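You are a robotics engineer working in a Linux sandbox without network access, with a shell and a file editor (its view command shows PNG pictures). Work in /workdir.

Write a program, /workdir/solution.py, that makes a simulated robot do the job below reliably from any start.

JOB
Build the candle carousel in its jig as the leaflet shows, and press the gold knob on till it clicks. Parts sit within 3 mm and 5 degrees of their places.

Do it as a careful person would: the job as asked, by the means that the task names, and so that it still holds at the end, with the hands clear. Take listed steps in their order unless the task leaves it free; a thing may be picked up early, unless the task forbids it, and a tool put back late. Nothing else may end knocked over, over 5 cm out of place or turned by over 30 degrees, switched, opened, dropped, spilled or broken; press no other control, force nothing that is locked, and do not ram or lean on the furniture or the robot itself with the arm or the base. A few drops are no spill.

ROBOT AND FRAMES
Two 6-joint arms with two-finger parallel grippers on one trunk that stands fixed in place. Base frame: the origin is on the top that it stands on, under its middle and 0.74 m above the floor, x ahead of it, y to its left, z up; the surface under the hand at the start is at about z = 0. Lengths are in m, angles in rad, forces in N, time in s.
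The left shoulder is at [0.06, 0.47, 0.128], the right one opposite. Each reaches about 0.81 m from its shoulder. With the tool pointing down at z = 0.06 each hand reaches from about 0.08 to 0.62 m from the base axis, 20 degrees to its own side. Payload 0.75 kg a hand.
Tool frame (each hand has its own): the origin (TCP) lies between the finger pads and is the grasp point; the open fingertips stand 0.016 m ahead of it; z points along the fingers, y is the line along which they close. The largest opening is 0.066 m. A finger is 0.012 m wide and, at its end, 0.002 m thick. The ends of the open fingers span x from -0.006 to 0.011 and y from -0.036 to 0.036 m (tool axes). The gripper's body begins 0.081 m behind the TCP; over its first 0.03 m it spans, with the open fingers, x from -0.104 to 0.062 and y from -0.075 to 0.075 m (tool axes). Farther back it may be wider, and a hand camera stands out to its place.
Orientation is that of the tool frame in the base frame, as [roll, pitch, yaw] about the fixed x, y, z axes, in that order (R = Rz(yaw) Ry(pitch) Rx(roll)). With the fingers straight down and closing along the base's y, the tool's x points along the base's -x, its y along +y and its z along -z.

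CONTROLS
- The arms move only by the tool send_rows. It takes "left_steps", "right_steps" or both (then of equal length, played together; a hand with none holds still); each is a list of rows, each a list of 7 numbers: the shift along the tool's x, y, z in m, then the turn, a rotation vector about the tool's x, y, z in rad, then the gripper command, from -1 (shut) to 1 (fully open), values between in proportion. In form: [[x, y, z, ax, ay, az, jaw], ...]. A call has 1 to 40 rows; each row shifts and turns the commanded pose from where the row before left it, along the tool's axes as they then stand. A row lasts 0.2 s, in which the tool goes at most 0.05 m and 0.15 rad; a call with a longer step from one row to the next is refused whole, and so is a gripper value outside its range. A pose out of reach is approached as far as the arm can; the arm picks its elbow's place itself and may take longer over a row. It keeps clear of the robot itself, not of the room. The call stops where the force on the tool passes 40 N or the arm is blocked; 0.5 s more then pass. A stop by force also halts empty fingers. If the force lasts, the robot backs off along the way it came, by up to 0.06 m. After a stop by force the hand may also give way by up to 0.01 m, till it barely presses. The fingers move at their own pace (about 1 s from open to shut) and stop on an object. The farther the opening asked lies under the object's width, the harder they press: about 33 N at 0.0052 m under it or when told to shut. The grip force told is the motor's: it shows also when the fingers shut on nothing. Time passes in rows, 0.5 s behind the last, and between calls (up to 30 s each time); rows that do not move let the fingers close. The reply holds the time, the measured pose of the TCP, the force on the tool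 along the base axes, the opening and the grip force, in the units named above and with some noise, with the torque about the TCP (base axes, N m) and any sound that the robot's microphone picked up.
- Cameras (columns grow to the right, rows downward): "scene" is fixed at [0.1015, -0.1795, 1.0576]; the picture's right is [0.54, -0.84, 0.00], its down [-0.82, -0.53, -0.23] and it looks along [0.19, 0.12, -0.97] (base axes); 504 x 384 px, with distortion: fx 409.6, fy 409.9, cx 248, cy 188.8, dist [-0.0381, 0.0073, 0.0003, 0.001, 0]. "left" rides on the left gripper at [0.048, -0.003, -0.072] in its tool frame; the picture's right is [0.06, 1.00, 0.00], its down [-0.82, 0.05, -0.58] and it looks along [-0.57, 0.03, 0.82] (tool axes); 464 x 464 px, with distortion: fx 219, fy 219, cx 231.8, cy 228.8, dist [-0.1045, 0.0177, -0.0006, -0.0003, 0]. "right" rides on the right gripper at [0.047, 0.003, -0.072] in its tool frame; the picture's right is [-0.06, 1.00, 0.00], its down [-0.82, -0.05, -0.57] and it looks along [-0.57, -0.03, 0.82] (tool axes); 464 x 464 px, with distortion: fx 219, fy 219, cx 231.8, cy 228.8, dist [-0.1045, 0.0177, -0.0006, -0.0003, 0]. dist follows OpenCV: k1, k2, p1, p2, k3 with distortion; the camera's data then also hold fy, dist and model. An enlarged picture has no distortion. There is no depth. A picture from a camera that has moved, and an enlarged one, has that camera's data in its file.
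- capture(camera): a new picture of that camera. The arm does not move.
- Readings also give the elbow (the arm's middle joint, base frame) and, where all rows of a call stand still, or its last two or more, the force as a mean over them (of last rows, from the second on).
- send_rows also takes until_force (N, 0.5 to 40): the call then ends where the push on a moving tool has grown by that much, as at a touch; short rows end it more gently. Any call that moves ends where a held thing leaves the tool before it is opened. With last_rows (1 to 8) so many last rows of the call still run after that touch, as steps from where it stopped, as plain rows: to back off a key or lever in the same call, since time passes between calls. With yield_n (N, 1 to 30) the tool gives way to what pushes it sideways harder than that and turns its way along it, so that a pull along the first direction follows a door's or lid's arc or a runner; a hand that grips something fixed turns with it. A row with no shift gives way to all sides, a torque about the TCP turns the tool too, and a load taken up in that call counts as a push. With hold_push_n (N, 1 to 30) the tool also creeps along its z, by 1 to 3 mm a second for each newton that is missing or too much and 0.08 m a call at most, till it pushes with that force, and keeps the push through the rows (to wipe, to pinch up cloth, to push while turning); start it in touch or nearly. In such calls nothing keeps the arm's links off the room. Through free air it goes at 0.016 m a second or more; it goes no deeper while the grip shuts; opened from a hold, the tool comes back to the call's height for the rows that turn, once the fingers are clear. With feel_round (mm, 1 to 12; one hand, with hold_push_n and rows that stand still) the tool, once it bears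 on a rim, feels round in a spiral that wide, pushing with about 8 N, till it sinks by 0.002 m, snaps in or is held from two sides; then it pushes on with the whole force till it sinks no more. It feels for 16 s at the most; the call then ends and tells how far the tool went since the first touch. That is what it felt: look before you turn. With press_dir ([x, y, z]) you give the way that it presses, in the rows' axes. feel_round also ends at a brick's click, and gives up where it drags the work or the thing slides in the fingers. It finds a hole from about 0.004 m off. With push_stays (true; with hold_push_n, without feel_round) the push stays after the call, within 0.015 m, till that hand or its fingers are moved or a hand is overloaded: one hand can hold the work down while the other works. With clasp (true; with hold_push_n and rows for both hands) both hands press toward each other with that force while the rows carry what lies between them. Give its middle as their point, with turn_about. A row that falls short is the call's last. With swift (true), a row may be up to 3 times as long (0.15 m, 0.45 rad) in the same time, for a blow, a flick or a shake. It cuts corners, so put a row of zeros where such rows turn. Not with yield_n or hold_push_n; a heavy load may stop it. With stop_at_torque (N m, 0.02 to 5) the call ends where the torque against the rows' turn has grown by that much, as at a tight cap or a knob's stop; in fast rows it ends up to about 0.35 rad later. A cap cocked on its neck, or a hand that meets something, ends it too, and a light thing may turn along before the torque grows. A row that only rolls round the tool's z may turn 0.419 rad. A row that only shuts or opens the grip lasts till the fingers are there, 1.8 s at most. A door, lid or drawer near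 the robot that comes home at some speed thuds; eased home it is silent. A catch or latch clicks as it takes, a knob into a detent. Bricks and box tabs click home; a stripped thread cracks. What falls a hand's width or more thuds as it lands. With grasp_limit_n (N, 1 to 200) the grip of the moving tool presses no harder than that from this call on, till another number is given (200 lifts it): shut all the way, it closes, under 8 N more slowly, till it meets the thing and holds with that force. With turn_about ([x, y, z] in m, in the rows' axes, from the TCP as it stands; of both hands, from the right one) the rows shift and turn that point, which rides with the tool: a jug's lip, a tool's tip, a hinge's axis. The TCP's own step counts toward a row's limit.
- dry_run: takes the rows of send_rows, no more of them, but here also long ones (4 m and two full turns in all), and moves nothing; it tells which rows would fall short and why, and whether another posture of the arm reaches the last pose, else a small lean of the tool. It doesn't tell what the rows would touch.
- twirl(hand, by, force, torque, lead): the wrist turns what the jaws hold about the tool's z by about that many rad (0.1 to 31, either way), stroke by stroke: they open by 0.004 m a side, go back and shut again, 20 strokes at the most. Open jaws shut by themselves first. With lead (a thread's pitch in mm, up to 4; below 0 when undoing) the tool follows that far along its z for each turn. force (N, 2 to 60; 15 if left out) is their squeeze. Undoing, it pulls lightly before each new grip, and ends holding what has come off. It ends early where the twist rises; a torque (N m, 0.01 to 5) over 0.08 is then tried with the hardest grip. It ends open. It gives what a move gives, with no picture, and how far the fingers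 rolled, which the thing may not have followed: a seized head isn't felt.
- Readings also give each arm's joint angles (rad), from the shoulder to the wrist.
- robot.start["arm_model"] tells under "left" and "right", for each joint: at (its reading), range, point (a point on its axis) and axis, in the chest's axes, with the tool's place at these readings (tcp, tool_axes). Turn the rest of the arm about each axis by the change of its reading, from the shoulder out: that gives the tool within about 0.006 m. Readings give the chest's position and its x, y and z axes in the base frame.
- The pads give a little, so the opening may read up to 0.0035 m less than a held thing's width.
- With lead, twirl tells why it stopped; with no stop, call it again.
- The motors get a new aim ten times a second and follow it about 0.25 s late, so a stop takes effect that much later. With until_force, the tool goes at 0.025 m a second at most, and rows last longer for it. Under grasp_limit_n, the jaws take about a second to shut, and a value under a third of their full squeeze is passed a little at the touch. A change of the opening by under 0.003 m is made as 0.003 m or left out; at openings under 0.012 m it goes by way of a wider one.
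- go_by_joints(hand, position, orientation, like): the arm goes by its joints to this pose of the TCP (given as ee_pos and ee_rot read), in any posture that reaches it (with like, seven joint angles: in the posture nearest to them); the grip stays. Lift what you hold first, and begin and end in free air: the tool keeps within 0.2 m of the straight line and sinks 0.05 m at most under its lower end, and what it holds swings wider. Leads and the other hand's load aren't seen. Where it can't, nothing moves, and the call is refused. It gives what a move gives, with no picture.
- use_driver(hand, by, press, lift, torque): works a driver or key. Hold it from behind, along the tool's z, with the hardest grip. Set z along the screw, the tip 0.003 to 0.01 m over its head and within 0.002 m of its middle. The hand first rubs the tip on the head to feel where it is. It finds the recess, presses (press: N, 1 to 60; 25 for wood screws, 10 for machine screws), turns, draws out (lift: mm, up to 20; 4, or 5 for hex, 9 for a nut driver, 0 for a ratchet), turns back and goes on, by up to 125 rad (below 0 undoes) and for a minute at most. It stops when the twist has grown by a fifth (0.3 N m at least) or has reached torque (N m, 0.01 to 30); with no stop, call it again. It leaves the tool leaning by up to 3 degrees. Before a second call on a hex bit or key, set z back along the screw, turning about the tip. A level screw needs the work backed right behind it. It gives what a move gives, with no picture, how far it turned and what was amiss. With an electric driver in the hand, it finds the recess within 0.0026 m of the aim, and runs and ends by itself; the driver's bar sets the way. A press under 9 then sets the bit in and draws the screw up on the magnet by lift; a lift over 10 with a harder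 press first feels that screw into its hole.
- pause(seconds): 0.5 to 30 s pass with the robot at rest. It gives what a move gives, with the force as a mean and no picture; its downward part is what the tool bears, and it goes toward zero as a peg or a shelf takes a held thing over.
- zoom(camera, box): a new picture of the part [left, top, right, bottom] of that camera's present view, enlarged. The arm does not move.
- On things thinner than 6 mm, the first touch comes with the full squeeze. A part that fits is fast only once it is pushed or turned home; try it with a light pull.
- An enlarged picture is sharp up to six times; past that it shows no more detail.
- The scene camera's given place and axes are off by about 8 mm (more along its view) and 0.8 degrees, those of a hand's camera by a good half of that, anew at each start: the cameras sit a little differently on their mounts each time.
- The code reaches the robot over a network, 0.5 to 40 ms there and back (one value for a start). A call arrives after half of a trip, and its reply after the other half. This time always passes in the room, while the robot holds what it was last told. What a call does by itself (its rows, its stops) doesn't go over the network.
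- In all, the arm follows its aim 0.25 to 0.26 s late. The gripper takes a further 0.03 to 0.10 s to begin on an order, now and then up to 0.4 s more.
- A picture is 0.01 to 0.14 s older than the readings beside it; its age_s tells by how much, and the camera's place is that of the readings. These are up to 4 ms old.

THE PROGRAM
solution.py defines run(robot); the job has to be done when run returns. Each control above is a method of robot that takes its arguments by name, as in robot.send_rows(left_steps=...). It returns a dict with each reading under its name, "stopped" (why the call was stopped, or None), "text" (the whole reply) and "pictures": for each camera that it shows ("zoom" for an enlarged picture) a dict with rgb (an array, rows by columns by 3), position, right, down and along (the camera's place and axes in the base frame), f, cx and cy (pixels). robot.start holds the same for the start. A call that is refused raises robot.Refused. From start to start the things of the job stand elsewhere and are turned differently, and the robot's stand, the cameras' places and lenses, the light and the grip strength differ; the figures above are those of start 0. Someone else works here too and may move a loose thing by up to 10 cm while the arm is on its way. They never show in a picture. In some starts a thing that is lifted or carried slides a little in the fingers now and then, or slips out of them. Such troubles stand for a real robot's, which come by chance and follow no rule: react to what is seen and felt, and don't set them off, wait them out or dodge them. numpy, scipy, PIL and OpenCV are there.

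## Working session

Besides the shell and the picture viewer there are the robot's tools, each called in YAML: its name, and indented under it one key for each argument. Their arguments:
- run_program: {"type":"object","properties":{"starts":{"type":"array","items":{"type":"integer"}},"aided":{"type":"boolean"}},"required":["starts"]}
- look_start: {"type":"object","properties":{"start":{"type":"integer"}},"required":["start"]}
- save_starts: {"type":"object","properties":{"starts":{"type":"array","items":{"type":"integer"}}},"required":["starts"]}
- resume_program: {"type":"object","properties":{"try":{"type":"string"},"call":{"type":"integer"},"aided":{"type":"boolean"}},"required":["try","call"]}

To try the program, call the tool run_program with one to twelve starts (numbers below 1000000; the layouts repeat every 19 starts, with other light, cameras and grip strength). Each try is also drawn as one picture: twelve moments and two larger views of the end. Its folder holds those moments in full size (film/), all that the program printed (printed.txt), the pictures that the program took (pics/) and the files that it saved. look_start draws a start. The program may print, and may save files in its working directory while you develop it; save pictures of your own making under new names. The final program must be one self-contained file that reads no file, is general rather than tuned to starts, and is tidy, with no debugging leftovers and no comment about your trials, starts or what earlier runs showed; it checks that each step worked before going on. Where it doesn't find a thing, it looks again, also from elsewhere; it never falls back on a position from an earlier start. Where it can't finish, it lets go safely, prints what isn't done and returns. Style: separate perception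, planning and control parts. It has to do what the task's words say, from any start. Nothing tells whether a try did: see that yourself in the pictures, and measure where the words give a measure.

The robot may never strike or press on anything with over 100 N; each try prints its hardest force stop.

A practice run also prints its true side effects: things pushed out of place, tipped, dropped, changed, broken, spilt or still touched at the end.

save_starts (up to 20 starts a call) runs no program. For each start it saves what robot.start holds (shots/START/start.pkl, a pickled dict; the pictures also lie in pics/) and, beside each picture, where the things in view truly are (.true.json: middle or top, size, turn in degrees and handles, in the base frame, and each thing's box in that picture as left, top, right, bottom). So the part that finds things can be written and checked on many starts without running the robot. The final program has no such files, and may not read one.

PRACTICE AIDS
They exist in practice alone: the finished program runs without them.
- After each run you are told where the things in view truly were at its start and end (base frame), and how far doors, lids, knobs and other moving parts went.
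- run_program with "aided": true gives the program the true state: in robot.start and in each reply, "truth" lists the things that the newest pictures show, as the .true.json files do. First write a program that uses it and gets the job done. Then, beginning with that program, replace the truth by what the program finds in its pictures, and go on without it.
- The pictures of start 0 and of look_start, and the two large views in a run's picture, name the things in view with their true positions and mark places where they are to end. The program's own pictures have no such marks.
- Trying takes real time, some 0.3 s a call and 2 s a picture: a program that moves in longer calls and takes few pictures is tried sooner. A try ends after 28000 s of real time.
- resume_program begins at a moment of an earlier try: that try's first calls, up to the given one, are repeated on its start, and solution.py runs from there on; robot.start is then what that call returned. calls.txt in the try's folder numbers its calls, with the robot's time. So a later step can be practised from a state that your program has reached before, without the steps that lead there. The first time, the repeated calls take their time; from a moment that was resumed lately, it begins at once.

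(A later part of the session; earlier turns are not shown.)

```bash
        part, kind = hand.held, hand.held.kind
        for _ in range(2):
            tool = hand.tool
            before = part.pose = tool @ hand.in_hand
            glance, doubts = Glance(self.bench, part, [hand, helper], seat), firmness(IN_HAND, tool[:3, :3])
            if hand.empty:
                raise Trouble(f"the {kind.name} has slipped out")

            def expect(pose):
                return tool @ squared(kind, inverse(tool) @ pose)

            slid = glance.likeliest([(before, slips(part, tool, np.arange(-12, 13, 1.5) * DEG))], 1)
            glance.fit([before] + [pose for pose in slid if apart(kind, pose, before) > 3.5 * MM], doubts, expect)
            if part.support < WELL_SEEN:
                groups = [slips(Part(kind, before), tool, (angle + np.arange(-4.5, 5, 3)) * DEG) for angle in range(-96, 97, 12)]
                slid = glance.likeliest([(poses[len(poses) // 2 + 4], poses) for poses in groups], 3)
                glance.fit([part.pose] + slid, doubts, expect)
            if part.support > SEEN:
                hand.in_hand = inverse(tool) @ part.pose
                if apart(kind, part.pose, before) < 8 * MM:
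                    break
        if part.support < SEEN:
            part.pose = tool @ hand.in_hand
            raise Trouble(f"the {kind.name} can't be made out in the fingers")

    def confirm(self, part, hands, seat):
        """Checks that a part that has been let go is where it belongs."""
        glance, kind, before = Glance(self.bench, part, hands, seat), part.kind, part.pose
        risen = glance.likeliest([(before, raised(before, np.arange(-3, 15) * MM))], 1)
        glance.fit([before] + [pose for pose in risen if apart(kind, pose, before) > 3.5 * MM], SET_DOWN)
        if isinstance(seat, Spot) and part.support > SEEN and lean_of(inverse(seat.pose) @ part.pose) < 8 * DEG:
            part.pose = shifted(seat.pose_for(kind, part.pose), (part.point(0) - seat.pose[:3, 3]) * (1, 1, 0))
        elif part.support > SEEN and seat.holds(part):
            part.pose, part.seat = seat.pose_for(kind, part.pose), seat
        else:
            raise Trouble(f"the {kind.name} doesn't sit right")

    def post_helper(self, hand, seat):
        """Puts the other hand where its camera sees the seat's mouth from the side; None if it can't."""
        bench, helper, kind = self.bench, self.bench.other(hand), hand.held.kind
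        target = apply(seat.pose, seat.gates[-1, 0] * UP)
        own = unit((hand.arm.lens(hand.joints)[:3, 3] - target)[:2])
        around = np.array([(9, 0, 5), (-9, 0, 5), (0, 9, 5), (0, -9, 5), (0, 0, 25), (0, 0, 45)]) * MM
        points = target + ((kind.feet @ seat.pose[:3, :3].T)[:, None] + around).reshape(-1, 3)

        def merit(joints):
            eyes = helper.arm.lens(joints)[:, :3, 3]
            across = np.abs(unit((eyes - target)[:, :2]) @ (own[1], -own[0]))
            return (3 * bench.visibility(helper, joints, points).mean(1) + across - 5 * norm(eyes - target)
                    - unit(eyes - target)[:, 2] - 0.15 * norm((joints - helper.joints) * LEVERS))

        helper.asked_opening = FULL_OPENING
        for joints in bench.viewpoints(helper, target, (0.14, 0.4), (8, 45), merit, gap=0.04)[:3]:
            corners = bench.route(helper, joints)
            if corners is not None:
                helper.travel(corners)
                return helper
        return None


# ======================================================================================
# Assembly: taking one part to its seat
# ======================================================================================

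RUN_UP = 14 * MM
HARDEST_PRESS = 30    # N


class Fitter:
    """Picks parts up and sets them into their seats, checking each move by eye."""

    def __init__(self, bench):
        self.bench, self.watcher = bench, Watcher(bench)
        self.planner = Planner(bench, least_gap=MM, least_slack=-0.1)

    def make(self, move):
        """Carries out a move; if placing fails with the part still in hand, it is begun once more."""
        hand, part, seat = move.hand, move.part, move.seat
        self.grasp(hand, part, move.tool)
        if not seat.engages(part):
            self.lift(hand, part.heights[0] + lift_of(part.kind))
        try:
            self.place(hand, seat)
        except Trouble:
            if not hand.holds():
                raise
            self.back_out(hand, seat)
            self.place(hand, seat)

    def grasp(self, hand, part, tool):
        """Grips a loose part. The first look is from above its top, as it may have been moved."""
        bench, kind, planned, inspect = self.bench, part.kind, part.pose, self.watcher.inspect

        def goal():
            return part.aligned(planned) @ inverse(planned) @ tool

        hand.asked_opening = min(kind.width + 2 * ENTRY_SLACK, FULL_OPENING)
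        rise = max(part.heights[1] + 25 * MM - backed(tool, APPROACH)[2, 3], 25 * MM)
        bench.go(hand, hand.arm.joints(raised(backed(tool, APPROACH), rise)))
        inspect(hand, part, 12 * MM)
        hand.line(backed(goal(), APPROACH))
        approach = Approach(hand, goal(), -RUN_UP * tool[:3, 2])
        inspect(hand, part, 6 * MM)
        for _ in range(2):
            approach.run(backed(goal(), 18 * MM))
        inspect(hand, part, 4 * MM)
        for _ in range(4):
            arrived = approach.run(goal())
            miss = np.abs(apply(inverse(goal()) @ hand.tool, PAD) - PAD)
            if not arrived or (miss < np.array([1.5, 1.0, 1.5]) * MM).all():
                break
        if norm(miss) > 4 * MM:
            raise Trouble(f"the fingers don't get round the {kind.name}")
        hand.relax()
        hand.grip(0.0)
        if not kind.least_width - 3.5 * MM < hand.opening < kind.width + 1.5 * MM:
            hand.grip(kind.width + 2 * ENTRY_SLACK)
            raise Trouble(f"the grip on the {kind.name} is wrong")
        hand.held, hand.in_hand = part, inverse(hand.tool) @ part.pose

    def lift(self, hand, level):
        """Raises the held part straight up till it is seen to hang above the level, clear of all else."""
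        part = hand.held
        for _ in range(5):
            tools = raised(hand.tool, max(level - part.heights[0], 0) + np.arange(16) * 8 * MM)
            joints = hand.arm.joints(tools)
            clear = self.bench.room(hand, other_arm=False).gaps(joints)[:, 0]
            hand.line(tools[(np.minimum(clear, 6 * MM) - (slack(joints) < -0.1)).argmax()], 8 * MM)
            self.watcher.watch(hand)
            if part.heights[0] > level - 8 * MM:
                return
        raise Trouble(f"the {part.kind.name} doesn't come clear")

    def holding(self, hand, seat, height):
        """The tool pose that holds the part in line with its seat at a height over it."""
        return seat.pose_for(hand.held.kind, hand.tool @ hand.in_hand, height) @ inverse(hand.in_hand)

    def over(self, hand, seat):
        """The merit of the best way to seat the held part, and the tool pose in which it waits for that."""
        kind = hand.held.kind
        merit, tool = self.planner.placing(self.planner.room(hand, kind, EXIT_SLACK), kind, seat, inverse(hand.in_hand))
        return merit, raised(tool, seat.mouth + hover_of(kind))

    def carry(self, hand, seat):
        merit, tool = self.over(hand, seat)
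        if merit == -np.inf:
            raise Trouble(f"the {hand.held.kind.name} can't be seated with this grip")
        self.bench.go(hand, hand.arm.joints(tool))
        hand.held.pose = hand.tool @ hand.in_hand

    def place(self, hand, seat):
        """Carries the held part to its seat, lowers it in, lets go and checks that it sits."""
        part, helper = hand.held, None
        if not seat.engages(part):
            self.carry(hand, seat)
        if isinstance(seat, Spot):
            self.watcher.watch(hand)
            self.set_down(hand, seat)
        else:
            helper = self.watcher.post_helper(hand, seat)
            self.lower(hand, seat, helper)
        self.release(hand)
        self.watcher.confirm(part, [hand, helper], seat)

    def set_down(self, hand, spot):
        approach = Approach(hand, self.holding(hand, spot, spot.mouth), RUN_UP * UP)
        approach.run(self.holding(hand, spot, spot.mouth))
        approach.go_on(self.holding(hand, spot, -MM))
        hand.held.pose = hand.tool @ hand.in_hand

    def release(self, hand):
        """Opens the fingers as far as there is room for, and draws the hand back."""
        kind, slacks = hand.held.kind, np.linspace(EXIT_SLACK, ENTRY_SLACK + 2 * MM, 5)
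        joints = hand.arm.joints(backed(hand.tool, APPROACH * np.array([0, 0.3, 0.6, 1])))
        clear = [min(self.planner.room(hand, kind, beside).gaps(joints)[:, 0].min(), beside) for beside in slacks]
        hand.relax()
        hand.grip(kind.width + 2 * slacks[np.argmax(clear)])
        hand.held = None
        hand.line(backed(hand.tool, APPROACH), 6 * MM)

    def lower(self, hand, seat, helper):
        """Lines the part up just above each gate, lowers it through and pushes it home. What is
        done next depends on where the part is seen to be."""
        part, lined, stuck, misses = hand.held, None, False, 0
        self.watcher.watch(hand, seat, helper)
        approach = Approach(hand, self.holding(hand, seat, seat.mouth), RUN_UP * UP)
        while misses < 10:
            self.check_room(hand, seat)
            beside, height = seat.offset(part)
            ahead = [gate for gate in seat.gates if height > gate[0] - 1.5 * MM or beside > 4 * MM]
            if not ahead and not stuck:
                if self.push_home(hand, seat, helper, approach):
                    return
                stuck, misses = True, misses + 2
                continue
            gate, play = ahead[0] if ahead else seat.gates[-1]
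            above = self.holding(hand, seat, gate + 3 * MM)
            if lined == gate and beside < play * (1 + misses / 4):
                approach.go_on(self.holding(hand, seat, max(gate - 4 * MM, 0)))
                lined, misses = None, misses + (gate == seat.gates[-1, 0])
            elif approach.runs and lined is None and height > gate + 1.5 * MM and gate < seat.mouth:
                approach.go_on(above)
                lined = gate
            else:
                approach.settle(above, apply(hand.in_hand, part.kind.feet), 0.7 * play)
                lined, stuck, misses = gate, False, misses + (lined == gate)
            self.watcher.watch(hand, seat, helper)
        raise Trouble(f"the {part.kind.name} doesn't go in")

    def check_room(self, hand, seat):
        """A part that has slid or turned in the fingers may leave the hand no room at the seat."""
        joints = hand.arm.joints(np.array([self.holding(hand, seat, height) for height in (0, seat.mouth)]))
        if self.planner.room(hand, hand.held.kind, 0).gaps(joints).min() < -MM or slack(joints).min() < -0.15:
            raise Trouble(f"the {hand.held.kind.name} has shifted too far in the fingers")

    def push_home(self, hand, seat, helper, approach):
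        """Lowers the part the rest of the way, and tells whether it got there."""
        part, self.bench.link.heard = hand.held, ""
        for _ in range(2):
            grip = hand.in_hand
            approach.go_on(self.holding(hand, seat, 0.0))
            self.watcher.watch(hand, seat, helper)
            if seat.offset(part)[1] < 1.2 * MM or apart(part.kind, grip, hand.in_hand) < 1.5 * MM:
                break
        if part.kind is KNOB:
            return self.press(hand, seat, helper, approach)
        for _ in range(2):
            if seat.offset(part)[1] < 1.2 * MM or approach.load() > 9:
                break
            approach.push(self.holding(hand, seat, 0.0), 3)
            self.watcher.watch(hand, seat, helper)
        return seat.offset(part)[1] < 1.5 * MM

    def press(self, hand, seat, helper, approach):
        """Presses the knob straight down, harder and harder, till it snaps on."""
        goal, link = self.holding(hand, seat, 0.0), self.bench.link
        for _ in range(25):
            if link.snapped() or approach.load() > HARDEST_PRESS:
                break
            approach.push(goal, 2.5)
        pressed = approach.load() > HARDEST_PRESS
        hand.relax()
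        self.watcher.watch(hand, seat, helper)
        return link.snapped() or (pressed and seat.offset(hand.held)[1] < MM)

    def back_out(self, hand, seat=None):
        """Takes the held part up and away from what it may be touching."""
        part = hand.held
        part.pose = hand.tool @ hand.in_hand
        near = seat and seat.offset(part)[0] < 0.03
        self.lift(hand, max(seat.pose[2, 3] + seat.mouth + 0.02 if near else 0, part.heights[0] + 0.01))

    def put_away(self, hand):
        """Sets the held part down on the table, standing if the grip allows it."""
        kind = hand.held.kind
        for lean in (0, kind.lying, lean_of(hand.tool @ hand.in_hand)):
            merits = {spot: self.over(hand, spot)[0] for spot in self.bench.free_spots(kind, lean)[:25]}
            if max(merits.values(), default=-np.inf) > -np.inf:
                spot = max(merits, key=merits.get)
                self.carry(hand, spot)
                return self.set_down(hand, spot)
        raise Trouble(f"there is no place to set the {kind.name} down")

    def withdraw(self, hand):
        """Takes an empty hand out from among things: back along its fingers or upward, whichever is clearer."""
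        room, steps = self.bench.room(hand), np.arange(6) * 0.01
        ways = [hand.arm.joints(tools) for tools in (backed(hand.tool, steps), raised(hand.tool, steps))]
        clear = [room.gaps(way).min(1) - (slack(way) < -0.1) for way in ways]
        if clear[0][0] < 0.04:
            hand.follow(ways[np.argmax([each.min() + each.mean() for each in clear])][1:])

    def clear(self, hand, seat=None):
        """Frees a hand after a mishap: sets down what it still holds, and draws it back."""
        if hand.holds():
            with contextlib.suppress(Trouble):
                self.back_out(hand, seat)
            with contextlib.suppress(Trouble):
                if hand.holds():
                    self.put_away(hand)
        if hand.holds():
            self.release(hand)
        else:
            self.withdraw(hand)
E
cat > ../src/k_job.py <<'E'
# ======================================================================================
# Assembly: the whole job
# ======================================================================================

MOST_ROUNDS, MOST_IN_A_ROW = 25, 6    # of mishaps: in all, and with no part seated between them


class Job:
    def __init__(self, robot):
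        self.bench = Bench(robot)
        self.scout, self.fitter = Scout(self.bench), Fitter(self.bench)
        self.mishaps, self.seat, self.to_judge = 0, None, [KNOB, FAN, BAR]

    def build(self):
        """Fills the seats in the leaflet's order, after moving aside what would get hemmed in."""
        while step := next_step(self.bench):
            planner = Planner(self.bench, max(LEAST_GAP - self.mishaps // 2 * 1.5 * MM, MM), whim=0.3 * self.mishaps)
            move = planner.move_aside(self.to_judge[0]) if self.to_judge else planner.move(*step)
            if move:
                self.seat = move.seat
                self.fitter.make(move)
                self.mishaps *= isinstance(move.seat, Spot)
            self.to_judge = self.to_judge[1:]

    def clear_hands(self):
        for hand in sorted(self.bench.hands, key=lambda hand: hand.held is None):
            with contextlib.suppress(Trouble):
                self.fitter.clear(hand, self.seat)
        for hand in self.bench.hands * 2:
            with contextlib.suppress(Trouble):
                hand.asked_opening = hand.opening
                self.bench.park(hand)

    def work(self):
        """Each round takes stock and builds on from there, so the last one checks the finished carousel."""
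        bench = self.bench
        for _ in range(MOST_ROUNDS):
            try:
                if not bench.calibrated:
                    bench.calibrate()
                self.scout.survey()
                if not next_step(bench):
                    return
                self.build()
            except Trouble as trouble:
                print(f"Mishap: {trouble}.")
                self.mishaps += 1
            self.clear_hands()
            if self.mishaps >= MOST_IN_A_ROW:
                return

    def report(self):
        missing = [f"{kind.count - len(self.bench.seated(kind))} x {kind.name}"
                   for kind in KIT if len(self.bench.seated(kind)) < kind.count]
        print("Not done, still to fit: " + ", ".join(missing) if missing else "The carousel is built and its knob pressed on.")


def run(robot):
    job = Job(robot)
    job.work()
    job.report()
E
python3 - <<'E'
from ed import *
sub('a_head.py','import copy\n','import contextlib\nimport copy\n')
between('f_seats.py','def backed(tools','@functools.cache','''def backed(tools, distance):
    return tools @ frames(np.eye(3), -np.multiply.outer(distance, UP))


def raised(tools, height):
    return frames(np.eye(3), np.multiply.outer(height, UP)) @ tools


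''')
sub('g_hand.py','''    def picture(self, camera''','''    def snapped(self):
        return "snap" in self.heard or "click" in self.heard

    def picture(self, camera''')
sub('g_hand.py','''    def shows(self''','''    def holds(self):
        """Whether the hand still has what it took; the fingers are given time to shut on nothing."""
        if self.held:
            with contextlib.suppress(Trouble):
                self.grip(0.0)
                self.send([self.command] * 3)
            if self.empty:
                self.held = None
        return self.held is not None

    def shows(self''')
sub('h_bench.py','''        for_turning = 0.0
''','''        for_turning = 0.0
        self.wake()
''')
sub('h_bench.py','''np.pi / 2 * (for_turning > 0))
''','''np.pi / 2 * (for_turning > 0))
        self.calibrated = True
''')
sub('h_bench.py','''        self.base, self.things, self.surveyed = None, [Part(FAR_END, frame())], False
''','''        self.base, self.things, self.calibrated, self.surveyed = None, [Part(FAR_END, frame())], False, False
''')
E
grep -h HEARD ../runs/*/log.txt | sort | uniq -c | head; grep -rh "heard" ../runs/023*/log.txt | cut -c1-120 | sort | uniq -c | head -5
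```

```text
      3 TEXT send_rows {'heard'} ['heard: snap'] None None
```

```bash
cd /workdir && wc -l src/*.py && ls dev runs | head -80 && cat src/a_head.py src/b_geom.py
```

```text
    23 src/a_head.py
   260 src/b_geom.py
   157 src/c_kit.py
   381 src/d_vision.py
    94 src/d_wsearch.py
   150 src/e_arm.py
   134 src/f_plan.py
   252 src/f_seats.py
   259 src/g_hand.py
   210 src/h_bench.py
   145 src/i_scout.py
   381 src/j_fit.py
    61 src/k_job.py
  2507 total
dev:
__pycache__
build.py
cv.py
dbg.py
dump.py
e1.py
e2.py
ed.py
fm.py
kin0.py
layouts.pkl
lg.sh
mont.py
rd.py
s2.py
shape.py
sheet.py
sim.py
src_bak1
src_bak2
st.py
t1.py
t2.py
t3.py
t4.py
t5.py
t6.py
t7.py
t8.py
t9.py
tl.sh
tools.py
tr.py
u1.py
u2.py
u3.py
u4.py
u5.py
u6.py
v1.py
v2.py
v3.py
w1.py
w2.py
w3.py
w4.py
w5.py
x1.py
x2.py
x3.py
x4.py
x5.py
y1.py
y2.py
y3.py
y4.py
y5.py
y6.py
z1.py
z10.py
z11.py
z12.py
z2.py
z3.py
z4.py
z5.py
z6.py
z7.py
z8.py
z9.py

runs:
021_start0
021_start10
021_start12
021_start13
021_start14
021_start15
021_start16
"""Builds the candle carousel in its jig with two arms.

Geometry    rigid transforms, solids and the shapes of the kit
Perception  fits those shapes to the edges in the camera pictures
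Planning    arm kinematics, clearances, grasps and paths
Control     moves the soft arms and learns how they differ from their readings
Assembly    the steps of the leaflet, each one checked before the next
"""
import collections
import contextlib
import copy
import functools
import itertools

import cv2
import numpy as np
from scipy.linalg import block_diag
from scipy.spatial import ConvexHull
from scipy.spatial.transform import Rotation

MM = 1e-3
DEG = np.pi / 180
UP = np.array([0.0, 0.0, 1.0])
# ======================================================================================
# Geometry
# ======================================================================================

def frame(rot=None, pos=(0, 0, 0)):
    out = np.eye(4)
    if rot is not None:
        out[:3, :3] = rot
    out[:3, 3] = pos
    return out


def frames(rot, pos):
    """Many poses at once."""
    out = np.zeros(np.broadcast_shapes(rot.shape[:-2], np.shape(pos)[:-1]) + (4, 4))
    out[..., :3, :3], out[..., :3, 3], out[..., 3, 3] = rot, pos, 1
    return out


def inverse(pose):
    return frame(pose[:3, :3].T, -pose[:3, :3].T @ pose[:3, 3])


def apply(pose, points):
    """Many points under one pose, or one point under many poses."""
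    return np.asarray(points) @ np.swapaxes(pose[..., :3, :3], -1, -2) + pose[..., :3, 3]


def turn(vector):
    return Rotation.from_rotvec(vector).as_matrix()


def turn_vector(rot):
    return Rotation.from_matrix(rot).as_rotvec()


def about(axis, angle):
    """Rotation matrices about coordinate axis 0, 1 or 2, for one angle or an array."""
    angle = np.asarray(angle, float)
    out = np.zeros(angle.shape + (3, 3))
    i, j = (axis + 1) % 3, (axis + 2) % 3
    out[..., axis, axis] = 1
    out[..., i, i] = out[..., j, j] = np.cos(angle)
    out[..., j, i] = np.sin(angle)
    out[..., i, j] = -np.sin(angle)
    return out


def norm(vector):
    return np.linalg.norm(vector, axis=-1)


def unit(vector):
    return vector / np.maximum(norm(vector), 1e-12)[..., None]


def wrap(angle, period=2 * np.pi):
    return (angle + period / 2) % period - period / 2


def standing(x, y, z=0.0, yaw=0.0):
    return frame(about(2, yaw), (x, y, z))


def shifted(pose, shift):
    return frame(pose[:3, :3], pose[:3, 3] + shift)


def nudged(pose, twist):
    """The pose shifted and turned about its own origin, both along the outer axes."""
    return frame(turn(twist[3:]) @ pose[:3, :3], pose[:3, 3] + twist[:3])


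def twist_between(start, end):
    rot = end[..., :3, :3] @ np.swapaxes(start[..., :3, :3], -1, -2)
    return np.concatenate([end[..., :3, 3] - start[..., :3, 3], turn_vector(rot)], -1)


def yaw_of(pose):
    return np.arctan2(pose[1, 0], pose[0, 0])


def lean_of(pose):
    return np.arccos(np.clip(pose[2, 2], -1, 1))


def swing(start, end):
    """The smallest rotation that takes one unit vector to another."""
    axis = np.cross(start, end)
    return turn(unit(axis) * np.arctan2(norm(axis), start @ end))


# How each surface looks: log brightness, red against green, red and green against blue.
PAINTS = {"table": (0.0, 0.22, 0.42), "wood": (-0.1, 0.24, 0.55), "walnut": (-0.6, 0.33, 0.45),
          "green": (-0.7, -0.45, 0.0), "gold": (-0.3, 0.33, 1.5), "red": (-0.9, 1.2, 0.5),
          "white": (0.1, 0.05, 0.05), "black": (-1.7, 0.05, 0.05), "hole": (-2.0, -0.2, 0.1),
          "steel": (-0.1, 0.03, 0.03), "hand": (-2.0, 0.1, 0.1)}
PAINT = {name: index for index, name in enumerate(PAINTS)}


class Lathe:
    """A solid of revolution about a vertical axis. The profile rows are radius and height
    in mm; they run outward along the underside, up, and inward over the top. A third entry
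    names the paint from there on."""

    def __init__(self, profile, at=(0, 0), traced=True):
        self.at = np.array([at[0], at[1], 0.0]) * MM
        self.rz = np.array([row[:2] for row in profile], float) * MM
        names = itertools.accumulate((row[2:] for row in profile[:-1]), lambda old, new: new or old)
        self.paint = np.array([PAINT[name[0]] for name in names])
        self.step = np.diff(self.rz, axis=0)
        self.normal = unit(self.step[:, ::-1] * (1, -1))
        self.traced = traced

    def edges(self, eye, spacing):
        """Points and tangents along the outline and the creases, as seen from the eye."""
        eye = eye - self.at
        reach, bearing = np.hypot(eye[0], eye[1]), np.arctan2(eye[1], eye[0])
        rz, tangent_rz, angle, around = [], [], [], []
        for k, (step, (nr, nz)) in enumerate(zip(self.step, self.normal)):
            r, z = self.rz[k]
            if abs(nr * r - nz * (eye[2] - z)) < abs(nr) * reach:
                side = np.arccos((nr * r - nz * (eye[2] - z)) / (nr * reach))
                count = int(norm(step) / spacing + 0.8)
                along = self.rz[k] + np.outer((np.arange(count) + 0.5) / max(count, 1), step)
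                rz.append(np.vstack([along, along]))
                angle.append(np.repeat([side, -side], count))
                tangent_rz.append(np.tile(step, (2 * count, 1)))
                around.append(np.zeros(2 * count))
            r, z = self.rz[k + 1]
            if r < 0.4 * MM:
                continue
            pair = self.normal[k:k + 2]
            count = max(8, int(2 * np.pi * r / spacing))
            ring = (np.arange(count) + 0.5) * 2 * np.pi / count
            facing = np.outer(pair[:, 0], reach * np.cos(ring) - r) + pair[:, 1:] * (eye[2] - z) > 0
            sharp = len(pair) == 1 or pair[0] @ pair[1] < 0.6 or self.paint[k] != self.paint[k + 1]
            ring = ring[facing.any(0) if sharp else facing[0] != facing[1]]
            rz.append(np.tile((r, z), (len(ring), 1)))
            angle.append(ring)
            tangent_rz.append(np.zeros((len(ring), 2)))
            around.append(np.ones(len(ring)))
        rz, tangent_rz, around = np.vstack(rz), np.vstack(tangent_rz), np.concatenate(around)
        angle = np.concatenate(angle) + bearing
        c, s = np.cos(angle), np.sin(angle)
        points = np.c_[rz[:, 0] * c, rz[:, 0] * s, rz[:, 1]] + self.at
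        tangents = np.c_[tangent_rz[:, 0] * c - around * s, tangent_rz[:, 0] * s + around * c, tangent_rz[:, 1]]
        return points, unit(tangents)

    def cast(self, eye, rays):
        """Distance along each unit ray to the solid, and the paint and normal met there."""
        depth, paint, normal = np.full(len(rays), np.inf), np.zeros(len(rays), int), np.zeros_like(rays)
        eye = eye - self.at
        flat = np.maximum(norm(rays[:, :2]), 1e-9)
        near = np.abs(eye[0] * rays[:, 1] - eye[1] * rays[:, 0]) / flat < self.rz[:, 0].max() + 1e-5
        if near.any():
            d = rays[near]
            dz = np.where(np.abs(d[:, 2:]) < 1e-4, 1e-4, d[:, 2:])
            t0, dt = (self.rz[:-1, 1] - eye[2]) / dz, self.step[:, 1] / dz
            dd, de = flat[near, None] ** 2, d[:, :2] @ eye[:2, None]
            r0, dr = self.rz[:-1, 0], self.step[:, 0]
            a = dd * dt * dt - dr * dr
            b = (dd * t0 + de) * dt - r0 * dr
            c = (dd * t0 + 2 * de) * t0 + eye[:2] @ eye[:2] - r0 * r0
            root = np.sqrt(np.maximum(b * b - a * c, 0))
            a = np.where(np.abs(a) < 1e-18, 1e-18, a)
            best = np.full(t0.shape, np.inf)
            for u in ((-b - root) / a, (-b + root) / a):
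                t = t0 + u * dt
                best = np.where((root > 0) & (u >= 0) & (u <= 1) & (t > 0) & (t < best), t, best)
            piece = best.argmin(1)
            depth[near], paint[near] = best.min(1), self.paint[piece]
            outward = unit(eye[:2] + d[:, :2] * np.minimum(depth[near], 9)[:, None])
            normal[near] = np.c_[outward * self.normal[piece, :1], self.normal[piece, 1]]
        return depth, paint, normal


class Block:
    """The convex solid spanned by corners given in mm."""

    def __init__(self, corners, paint, traced=True):
        self.corners = np.array(corners, float) * MM
        hull = ConvexHull(self.corners)
        alike = hull.equations[:, :3] @ hull.equations[:, :3].T > 0.9999
        self.planes = hull.equations[np.unique(alike.argmax(1))]
        self.paint, self.traced = PAINT[paint], traced
        self.ribs = []
        for i, (face, others) in enumerate(zip(hull.simplices, hull.neighbors)):
            for k, j in enumerate(others):
                if i < j and not alike[i, j]:
                    self.ribs.append((*self.corners[np.delete(face, k)], hull.equations[[i, j]]))

    def edges(self, eye, spacing):
        points, tangents = [np.zeros((0, 3))], [np.zeros((0, 3))]
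        for start, end, planes in self.ribs:
            facing = planes[:, :3] @ eye + planes[:, 3] > 0
            if facing[0] != facing[1] or (facing[0] and planes[0, :3] @ planes[1, :3] < 0.6):
                count = int(norm(end - start) / spacing + 0.5)
                points.append(start + np.outer((np.arange(count) + 0.5) / max(count, 1), end - start))
                tangents.append(np.tile(unit(end - start), (count, 1)))
        return np.vstack(points), np.vstack(tangents)

    def cast(self, eye, rays):
        slope = rays @ self.planes[:, :3].T
        t = -(self.planes[:, :3] @ eye + self.planes[:, 3]) / np.where(np.abs(slope) < 1e-12, 1e-12, slope)
        entries = np.where(slope < 0, t, -np.inf)
        enter, leave = entries.max(1), np.where(slope >= 0, t, np.inf).min(1)
        depth = np.where((enter < leave) & (enter > 0), enter, np.inf)
        return depth, np.full(len(rays), self.paint), self.planes[entries.argmax(1), :3]


def box(x, y, z, paint, traced=True):
    return Block(list(itertools.product(x, y, z)), paint, traced)


def spot(at, radius, height, paint):
    """A round mark on a level face: a hole or the head of a screw."""
    return Lathe([(radius, height, paint), (radius, height + 0.02), (0, height + 0.02)], at)


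def wedge(near, far, paint, traced=True):
    """The solid between two level rectangles, each given as its x range, y range and height."""
    return Block([(x, y, z) for xs, ys, z in (near, far) for x in xs for y in ys], paint, traced)


class Bulk:
    """The room a thing takes up, as six-sided blocks and as balls (x, y, z, radius). The edges
    of the blocks are among the balls, with no radius."""

    def __init__(self, blocks=(), balls=(), pitch=0.03):
        points = [np.linspace(a, b, int(norm(b - a) / pitch) + 2) for block in blocks for a, b, _ in block.ribs]
        points = np.unique(np.vstack(points + [np.zeros((0, 3))]).round(6), axis=0)
        self.balls = np.vstack([np.pad(points, ((0, 0), (0, 1))), np.reshape(balls, (-1, 4))])
        self.planes = np.array([block.planes for block in blocks]).reshape(-1, 6, 4)

    @staticmethod
    def of(pieces):
        """The union of (bulk, pose) pairs."""
        out = Bulk()
        for bulk, pose in pieces:
            out.balls = np.vstack([out.balls, np.c_[apply(pose, bulk.balls[:, :3]), bulk.balls[:, 3]]])
            out.planes = np.vstack([out.planes, bulk.planes @ inverse(pose)])
        return out


def rod(radius, foot, top):
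    """Balls that fill an upright cylinder given in mm."""
    inset = min(0.6 * radius, (top - foot) / 2)
    heights = np.linspace(foot + inset, top - inset, int((top - foot) / max(radius, 5)) + 1)
    return [np.array([0, 0, z, radius]) * MM for z in heights]


def post(radius, foot, top):
    return [box((-radius, radius), (-radius, radius), (foot, top), "wood")]


def disc(radius, foot, top):
    """Four blocks that make up an octagon."""
    corners = box((-radius, radius), (-0.414 * radius, 0.414 * radius), (foot, top), "wood").corners / MM
    return [Block(corners @ about(2, k * 45 * DEG), "wood") for k in range(4)]
```

```bash
cd /workdir && cat src/c_kit.py
```

```text
# ======================================================================================
# Geometry: the kit and the hands (mm)
# ======================================================================================

BASE_TOP, WASHER_TOP, PIN_TOP = 22.0, 26.0, 44.0
CUP_PLACES, CUP_FLOOR, CUP_RIM = list(itertools.product((-62, 62), repeat=2)), 23.0, 36.0
PILLAR_PLACES, PILLAR_FOOT, PILLAR_HEAD, PILLAR_TOP = [(0, -70), (0, 70)], 13.0, 138.0, 150.0
RING_PLACES = [(31 * np.cos(a), 31 * np.sin(a)) for a in np.arange(3) * 120 * DEG]
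DISC_TOP, RING_RIM, SHAFT_TOP, SPINDLE_TOP = 8.0, 14.0, 141.0, 177.0
HUB_TOP = 26.0


class Kind:
    """A sort of thing.

    solids, bulk, load   its look, and the room it takes up standing and carried
    count                how many of them the kit has
    marks                for each of its paints, points in it (or heights on its axis) to look for
    period               the turn after which it looks the same; 0 if it is round
    levels, lying        how high its foot may stand, and how it leans when it has fallen over
    heights, tilts       where the pads' middle grips it and how the tool leans, both best first
    widths               its least and greatest width between the fingers
    feet                 the points along its x that meet its seat
    """

    def __init__(self, name, solids, bulk, load=None, count=1, marks=(), period=0,
                 levels=(0,), lying=0, heights=(), tilts=(), widths=(0, 0), feet=(0,)):
        self.name, self.solids, self.bulk, self.load, self.count = name, solids, bulk, load or bulk, count
        self.marks = [(PAINT[paint], np.array(at if np.ndim(at) else (0, 0, at)) * MM) for paint in marks for at in marks[paint]]
        self.period = period * DEG
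        self.levels, self.lying = np.array(levels) * MM, lying * DEG
        self.heights, self.tilts = np.array(heights) * MM, np.array(tilts) * DEG
        self.least_width, self.width = np.array(widths) * MM
        self.feet = np.outer(feet, (MM, 0, 0))
        self.height = (self.load.balls[:, 2] + self.load.balls[:, 3]).max()
        self.centre = self.height / 2 * UP
        self.radius = norm(self.load.balls[:, :2]).max()
        self.size = 1.1 * np.hypot(self.radius, self.height / 2)

    def tipped(self, lean):
        """Its pose when it leans toward x with its lowest point at no height."""
        return frame(about(1, lean), -(self.load.balls[:, :3] @ about(1, lean)[2]).min() * UP)


BASE = Kind(
    "base",
    [box((-85, 85), (-85, 85), (4.4, BASE_TOP - 0.5), "green"),
     Lathe([(11.1, BASE_TOP, "gold"), (11.1, WASHER_TOP), (3.85, WASHER_TOP), (3.85, 42.6), (2.3, PIN_TOP), (0, PIN_TOP)]),
     *[Lathe([(16, BASE_TOP, "gold"), (16, CUP_FLOOR), (10.5, CUP_FLOOR), (10.5, CUP_RIM), (7.75, CUP_RIM),
              (7.75, CUP_FLOOR), (0, CUP_FLOOR)], at) for at in CUP_PLACES],
     *[spot(at, 5.25, BASE_TOP - 0.4, "hole") for at in PILLAR_PLACES],
     box((-97, 97), (-97, 97), (0, 4), "walnut", traced=False),
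     *[box(*sides, (4, 12), "walnut", traced=False)
       for across in ((86, 97), (-97, -86)) for sides in ((across, (-30, 30)), ((-30, 30), across))]],
    Bulk([box((-85, 85), (-85, 85), (0, BASE_TOP), "green"), box((-97, 97), (-97, 97), (0, 12), "walnut")],
         [np.array([x, y, 27, 12]) * MM for x, y in CUP_PLACES] + rod(4, BASE_TOP, PIN_TOP), pitch=0.06))

TURNTABLE = Kind(
    "turntable",
    [Lathe([(0, 0, "wood"), (47, 0), (47, DISC_TOP), (9, DISC_TOP), (9, 22), (4, 28), (4, SHAFT_TOP),
            (2.25, SHAFT_TOP, "gold"), (2.25, 175.5), (0.8, SPINDLE_TOP), (0, SPINDLE_TOP)]),
     *[Lathe([(13, DISC_TOP, "wood"), (14.5, DISC_TOP), (14.5, RING_RIM), (11.35, RING_RIM), (11.35, DISC_TOP),
              (10, DISC_TOP)], at) for at in RING_PLACES]],
    Bulk(disc(47, 0, RING_RIM), rod(9, 8, 28) + rod(4, 28, SHAFT_TOP) + rod(2.6, SHAFT_TOP, SPINDLE_TOP), pitch=0.1),
    Bulk(disc(47, 0, RING_RIM) + post(4, RING_RIM, SPINDLE_TOP)),
    marks={"wood": (20, 50, 85, 120), "gold": (148, 158, 168)}, period=120, lying=105,
    heights=(118,), tilts=(45, 55, 35, 62), widths=(8, 8))

SNOWMAN = Kind(
    "snowman",
    [Lathe([(0, 0, "white"), (11, 0), (11, 9.4), (12.85, 14.9), (12.7, 19.9), (11.25, 23.3), (8.9, 27, "red"), (10.1, 27),
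            (10.1, 31), (9.1, 31, "white"), (10, 35.5), (9.1, 39), (7.3, 42, "black"), (10.5, 42), (10.5, 44),
            (7.15, 44), (7.15, 55), (6.2, 56), (0, 56)])],
    Bulk([], rod(12.9, 0, 27) + rod(10.5, 27, 44) + rod(7.5, 44, 56)),
    Bulk(post(11.5, 0, 44) + post(7, 44, 56)),
    count=3, marks={"white": (10, 20, 35), "black": (47, 53)}, lying=95,
    heights=(35, 43), tilts=(45, 38, 52, 30, 20), widths=(18, 21))

CANDLE = Kind(
    "candle",
    [Lathe([(0, 0, "red"), (6.7, 0), (7.5, 1), (7.5, 58), (3, 66), (0, 66)])],
    Bulk([], rod(7.5, 0, 58) + rod(3, 58, 66)), Bulk(post(7, 0, 66)),
    count=4, marks={"red": (6, 24, 36, 48, 60)}, levels=(4,), lying=90,
    heights=(38, 48), tilts=(35, 42, 28, 20, 50, 13), widths=(15, 15))

PILLAR = Kind(
    "pillar",
    [Lathe([(0, 0, "wood"), (4.4, 0), (5, 0.6), (5, PILLAR_FOOT), (11, PILLAR_FOOT), (11, 23.8), (8.2, 28.8),
            (11.1, 40.1), (7.6, 52.1), (8.8, 77.9), (9.05, 86.8), (8.95, 112.8), (7, 120.7), (11, 127),
            (11, PILLAR_HEAD), (4, PILLAR_HEAD), (4, 148.8), (2.8, PILLAR_TOP), (0, PILLAR_TOP)])],
    Bulk([], rod(11.4, PILLAR_FOOT, PILLAR_HEAD) + rod(4.2, PILLAR_HEAD, PILLAR_TOP)),
    Bulk(post(4.5, 0, PILLAR_FOOT) + post(10.5, PILLAR_FOOT, PILLAR_HEAD) + post(4, PILLAR_HEAD, PILLAR_TOP)),
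    count=2, marks={"wood": (20, 40, 60, 80, 100, 120, 135)}, levels=(6,), lying=90,
    heights=(106, 133), tilts=(42, 50, 35, 57, 28), widths=(18, 22))

BAR = Kind(
    "bar",
    [box((-86, 86), (-13, 13), (0, 12), "green"), *[spot((x, 0), 4.4, 12, "hole") for x in (-70, 0, 70)]],
    Bulk([box((-86, 86), (-13, 13), (0, 12), "green")]),
    marks={"green": list(itertools.product((-81, -35, 35, 81), (-8, 8), (9,)))}, period=180, levels=(0, 10),
    heights=(12,), tilts=(30, 37, 23, 15, 5), widths=(26, 26), feet=(-70, 0, 70))

FAN = Kind(
    "fan",
    [Lathe([(0, 0, "red"), (15.9, 0), (15.9, 24.9), (14.8, HUB_TOP), (2.6, HUB_TOP, "hole"), (0, HUB_TOP)])],
    Bulk(disc(80, 2, 15) + post(12, 0, HUB_TOP - 4)), Bulk(disc(80, 2, 15) + post(14, 0, HUB_TOP)),
    marks={"red": [*itertools.product((-9, 9), (-9, 9), (22,)), 14]},
    heights=(25.5,), tilts=(35, 42, 27, 18, 8), widths=(32, 32))

KNOB = Kind(
    "knob",
    [Lathe([(0, 0, "gold"), (10, 0), (10, 11.2), (4.7, 17), (7.8, 21.2), (7.8, 24.6), (6.6, 27.2), (1, 36), (0, 36)])],
    Bulk([], rod(10.5, 0, 14) + rod(8, 14, 36)), Bulk(post(9.5, 0, 36)),
    marks={"gold": (4, 11, 23)}, lying=95,
    heights=(12,), tilts=(35, 42, 27, 18, 8), widths=(20, 20))

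KIT = [BAR, TURNTABLE, FAN, PILLAR, SNOWMAN, CANDLE, KNOB]    # the larger parts first

# The stretch of a rack around one of the parts that stand in it.
RACK = Kind("rack", [box((-33, 33), (-17, 17), (0, 20), "walnut")], Bulk([box((-33, 33), (-18, 18), (0, 21), "walnut")]))

LEAFLET = Kind(
    "leaflet",
    [Block([(x + d, y, z) for x, z in ((-96, 0), (80, 262)) for y in (-210, 210) for d in (0, 2)], "white")],
    Bulk([wedge(((-97, 97), (-210, 210), 0), ((78, 97), (-210, 210), 265), "white")]),
    marks={"white": [(-96 + 0.672 * z, y, z) for z in (6, 60, 130) for y in (-203, -100, 0, 100, 203)]}, period=20)

# Kept clear till it is known where the leaflet stands.
FAR_END = Kind("far end", [], Bulk([box((620, 900), (-900, 900), (0, 280), "white")], pitch=9))

PAD = np.array([3.0, 0.0, 8.0]) * MM    # the middle of the pads in the tool frame
PALM = [box((-27, 27), (-76, 76), (-100, -70), "hand", False), box((27, 62), (-14, 14), (-96, -70), "hand", False),
        box((-118, -37), (-25, 25), (-138, -94), "hand", False), box((-37, 20), (-34, 34), (-220, -100), "hand", False)]
FOREARM_BLOCK = box((-30, 325), (-33, 33), (-28, 28), "hand", False)
FOREARM_BULK = Bulk([FOREARM_BLOCK], pitch=0.06)
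TURRET = Bulk([box((-85, 85), (-85, 85), (-128, 45), "hand"), *disc(102, -128, -124)], pitch=0.09)
SIDE_BOUND, FAR_BOUND = 575, 770    # walls may stand right beyond the arms' feet and the leaflet
BOUNDS = Bulk([box((-900, 1500), side * np.array([SIDE_BOUND, 1500]), (-100, 1500), "white") for side in (1, -1)]
              + [box((FAR_BOUND, 1500), (-1500, 1500), (-100, 1500), "white")], pitch=9)
POLE = Bulk([box((-55, 55), (-55, 55), (0, 40), "hand"), box((-28, 28), (-28, 28), (0, 800), "hand")], pitch=0.04)


@functools.cache
def fingers(opening):
    """The solids of both fingers for an opening in mm."""
    solids = []
    for side in (1, -1):
        tip, middle, root = (((x0, x1), side * (opening / 2 + np.array([y0, y1])), z) for x0, x1, y0, y1, z in
                             ((-1.2, 8.8, -0.13, 1.53, 15.3), (-10.9, 14, 2.6, 14.1, -12), (-27, 27, 5, 29, -52)))
        solids += [wedge(tip, middle, "hand"), wedge(middle, root, "hand", False),
                   box(root[0], root[1], (-70, -52), "hand", False)]
    return solids


@functools.cache
def hand_bulk(opening):
    return Bulk(fingers(opening) + PALM, pitch=0.045)
```

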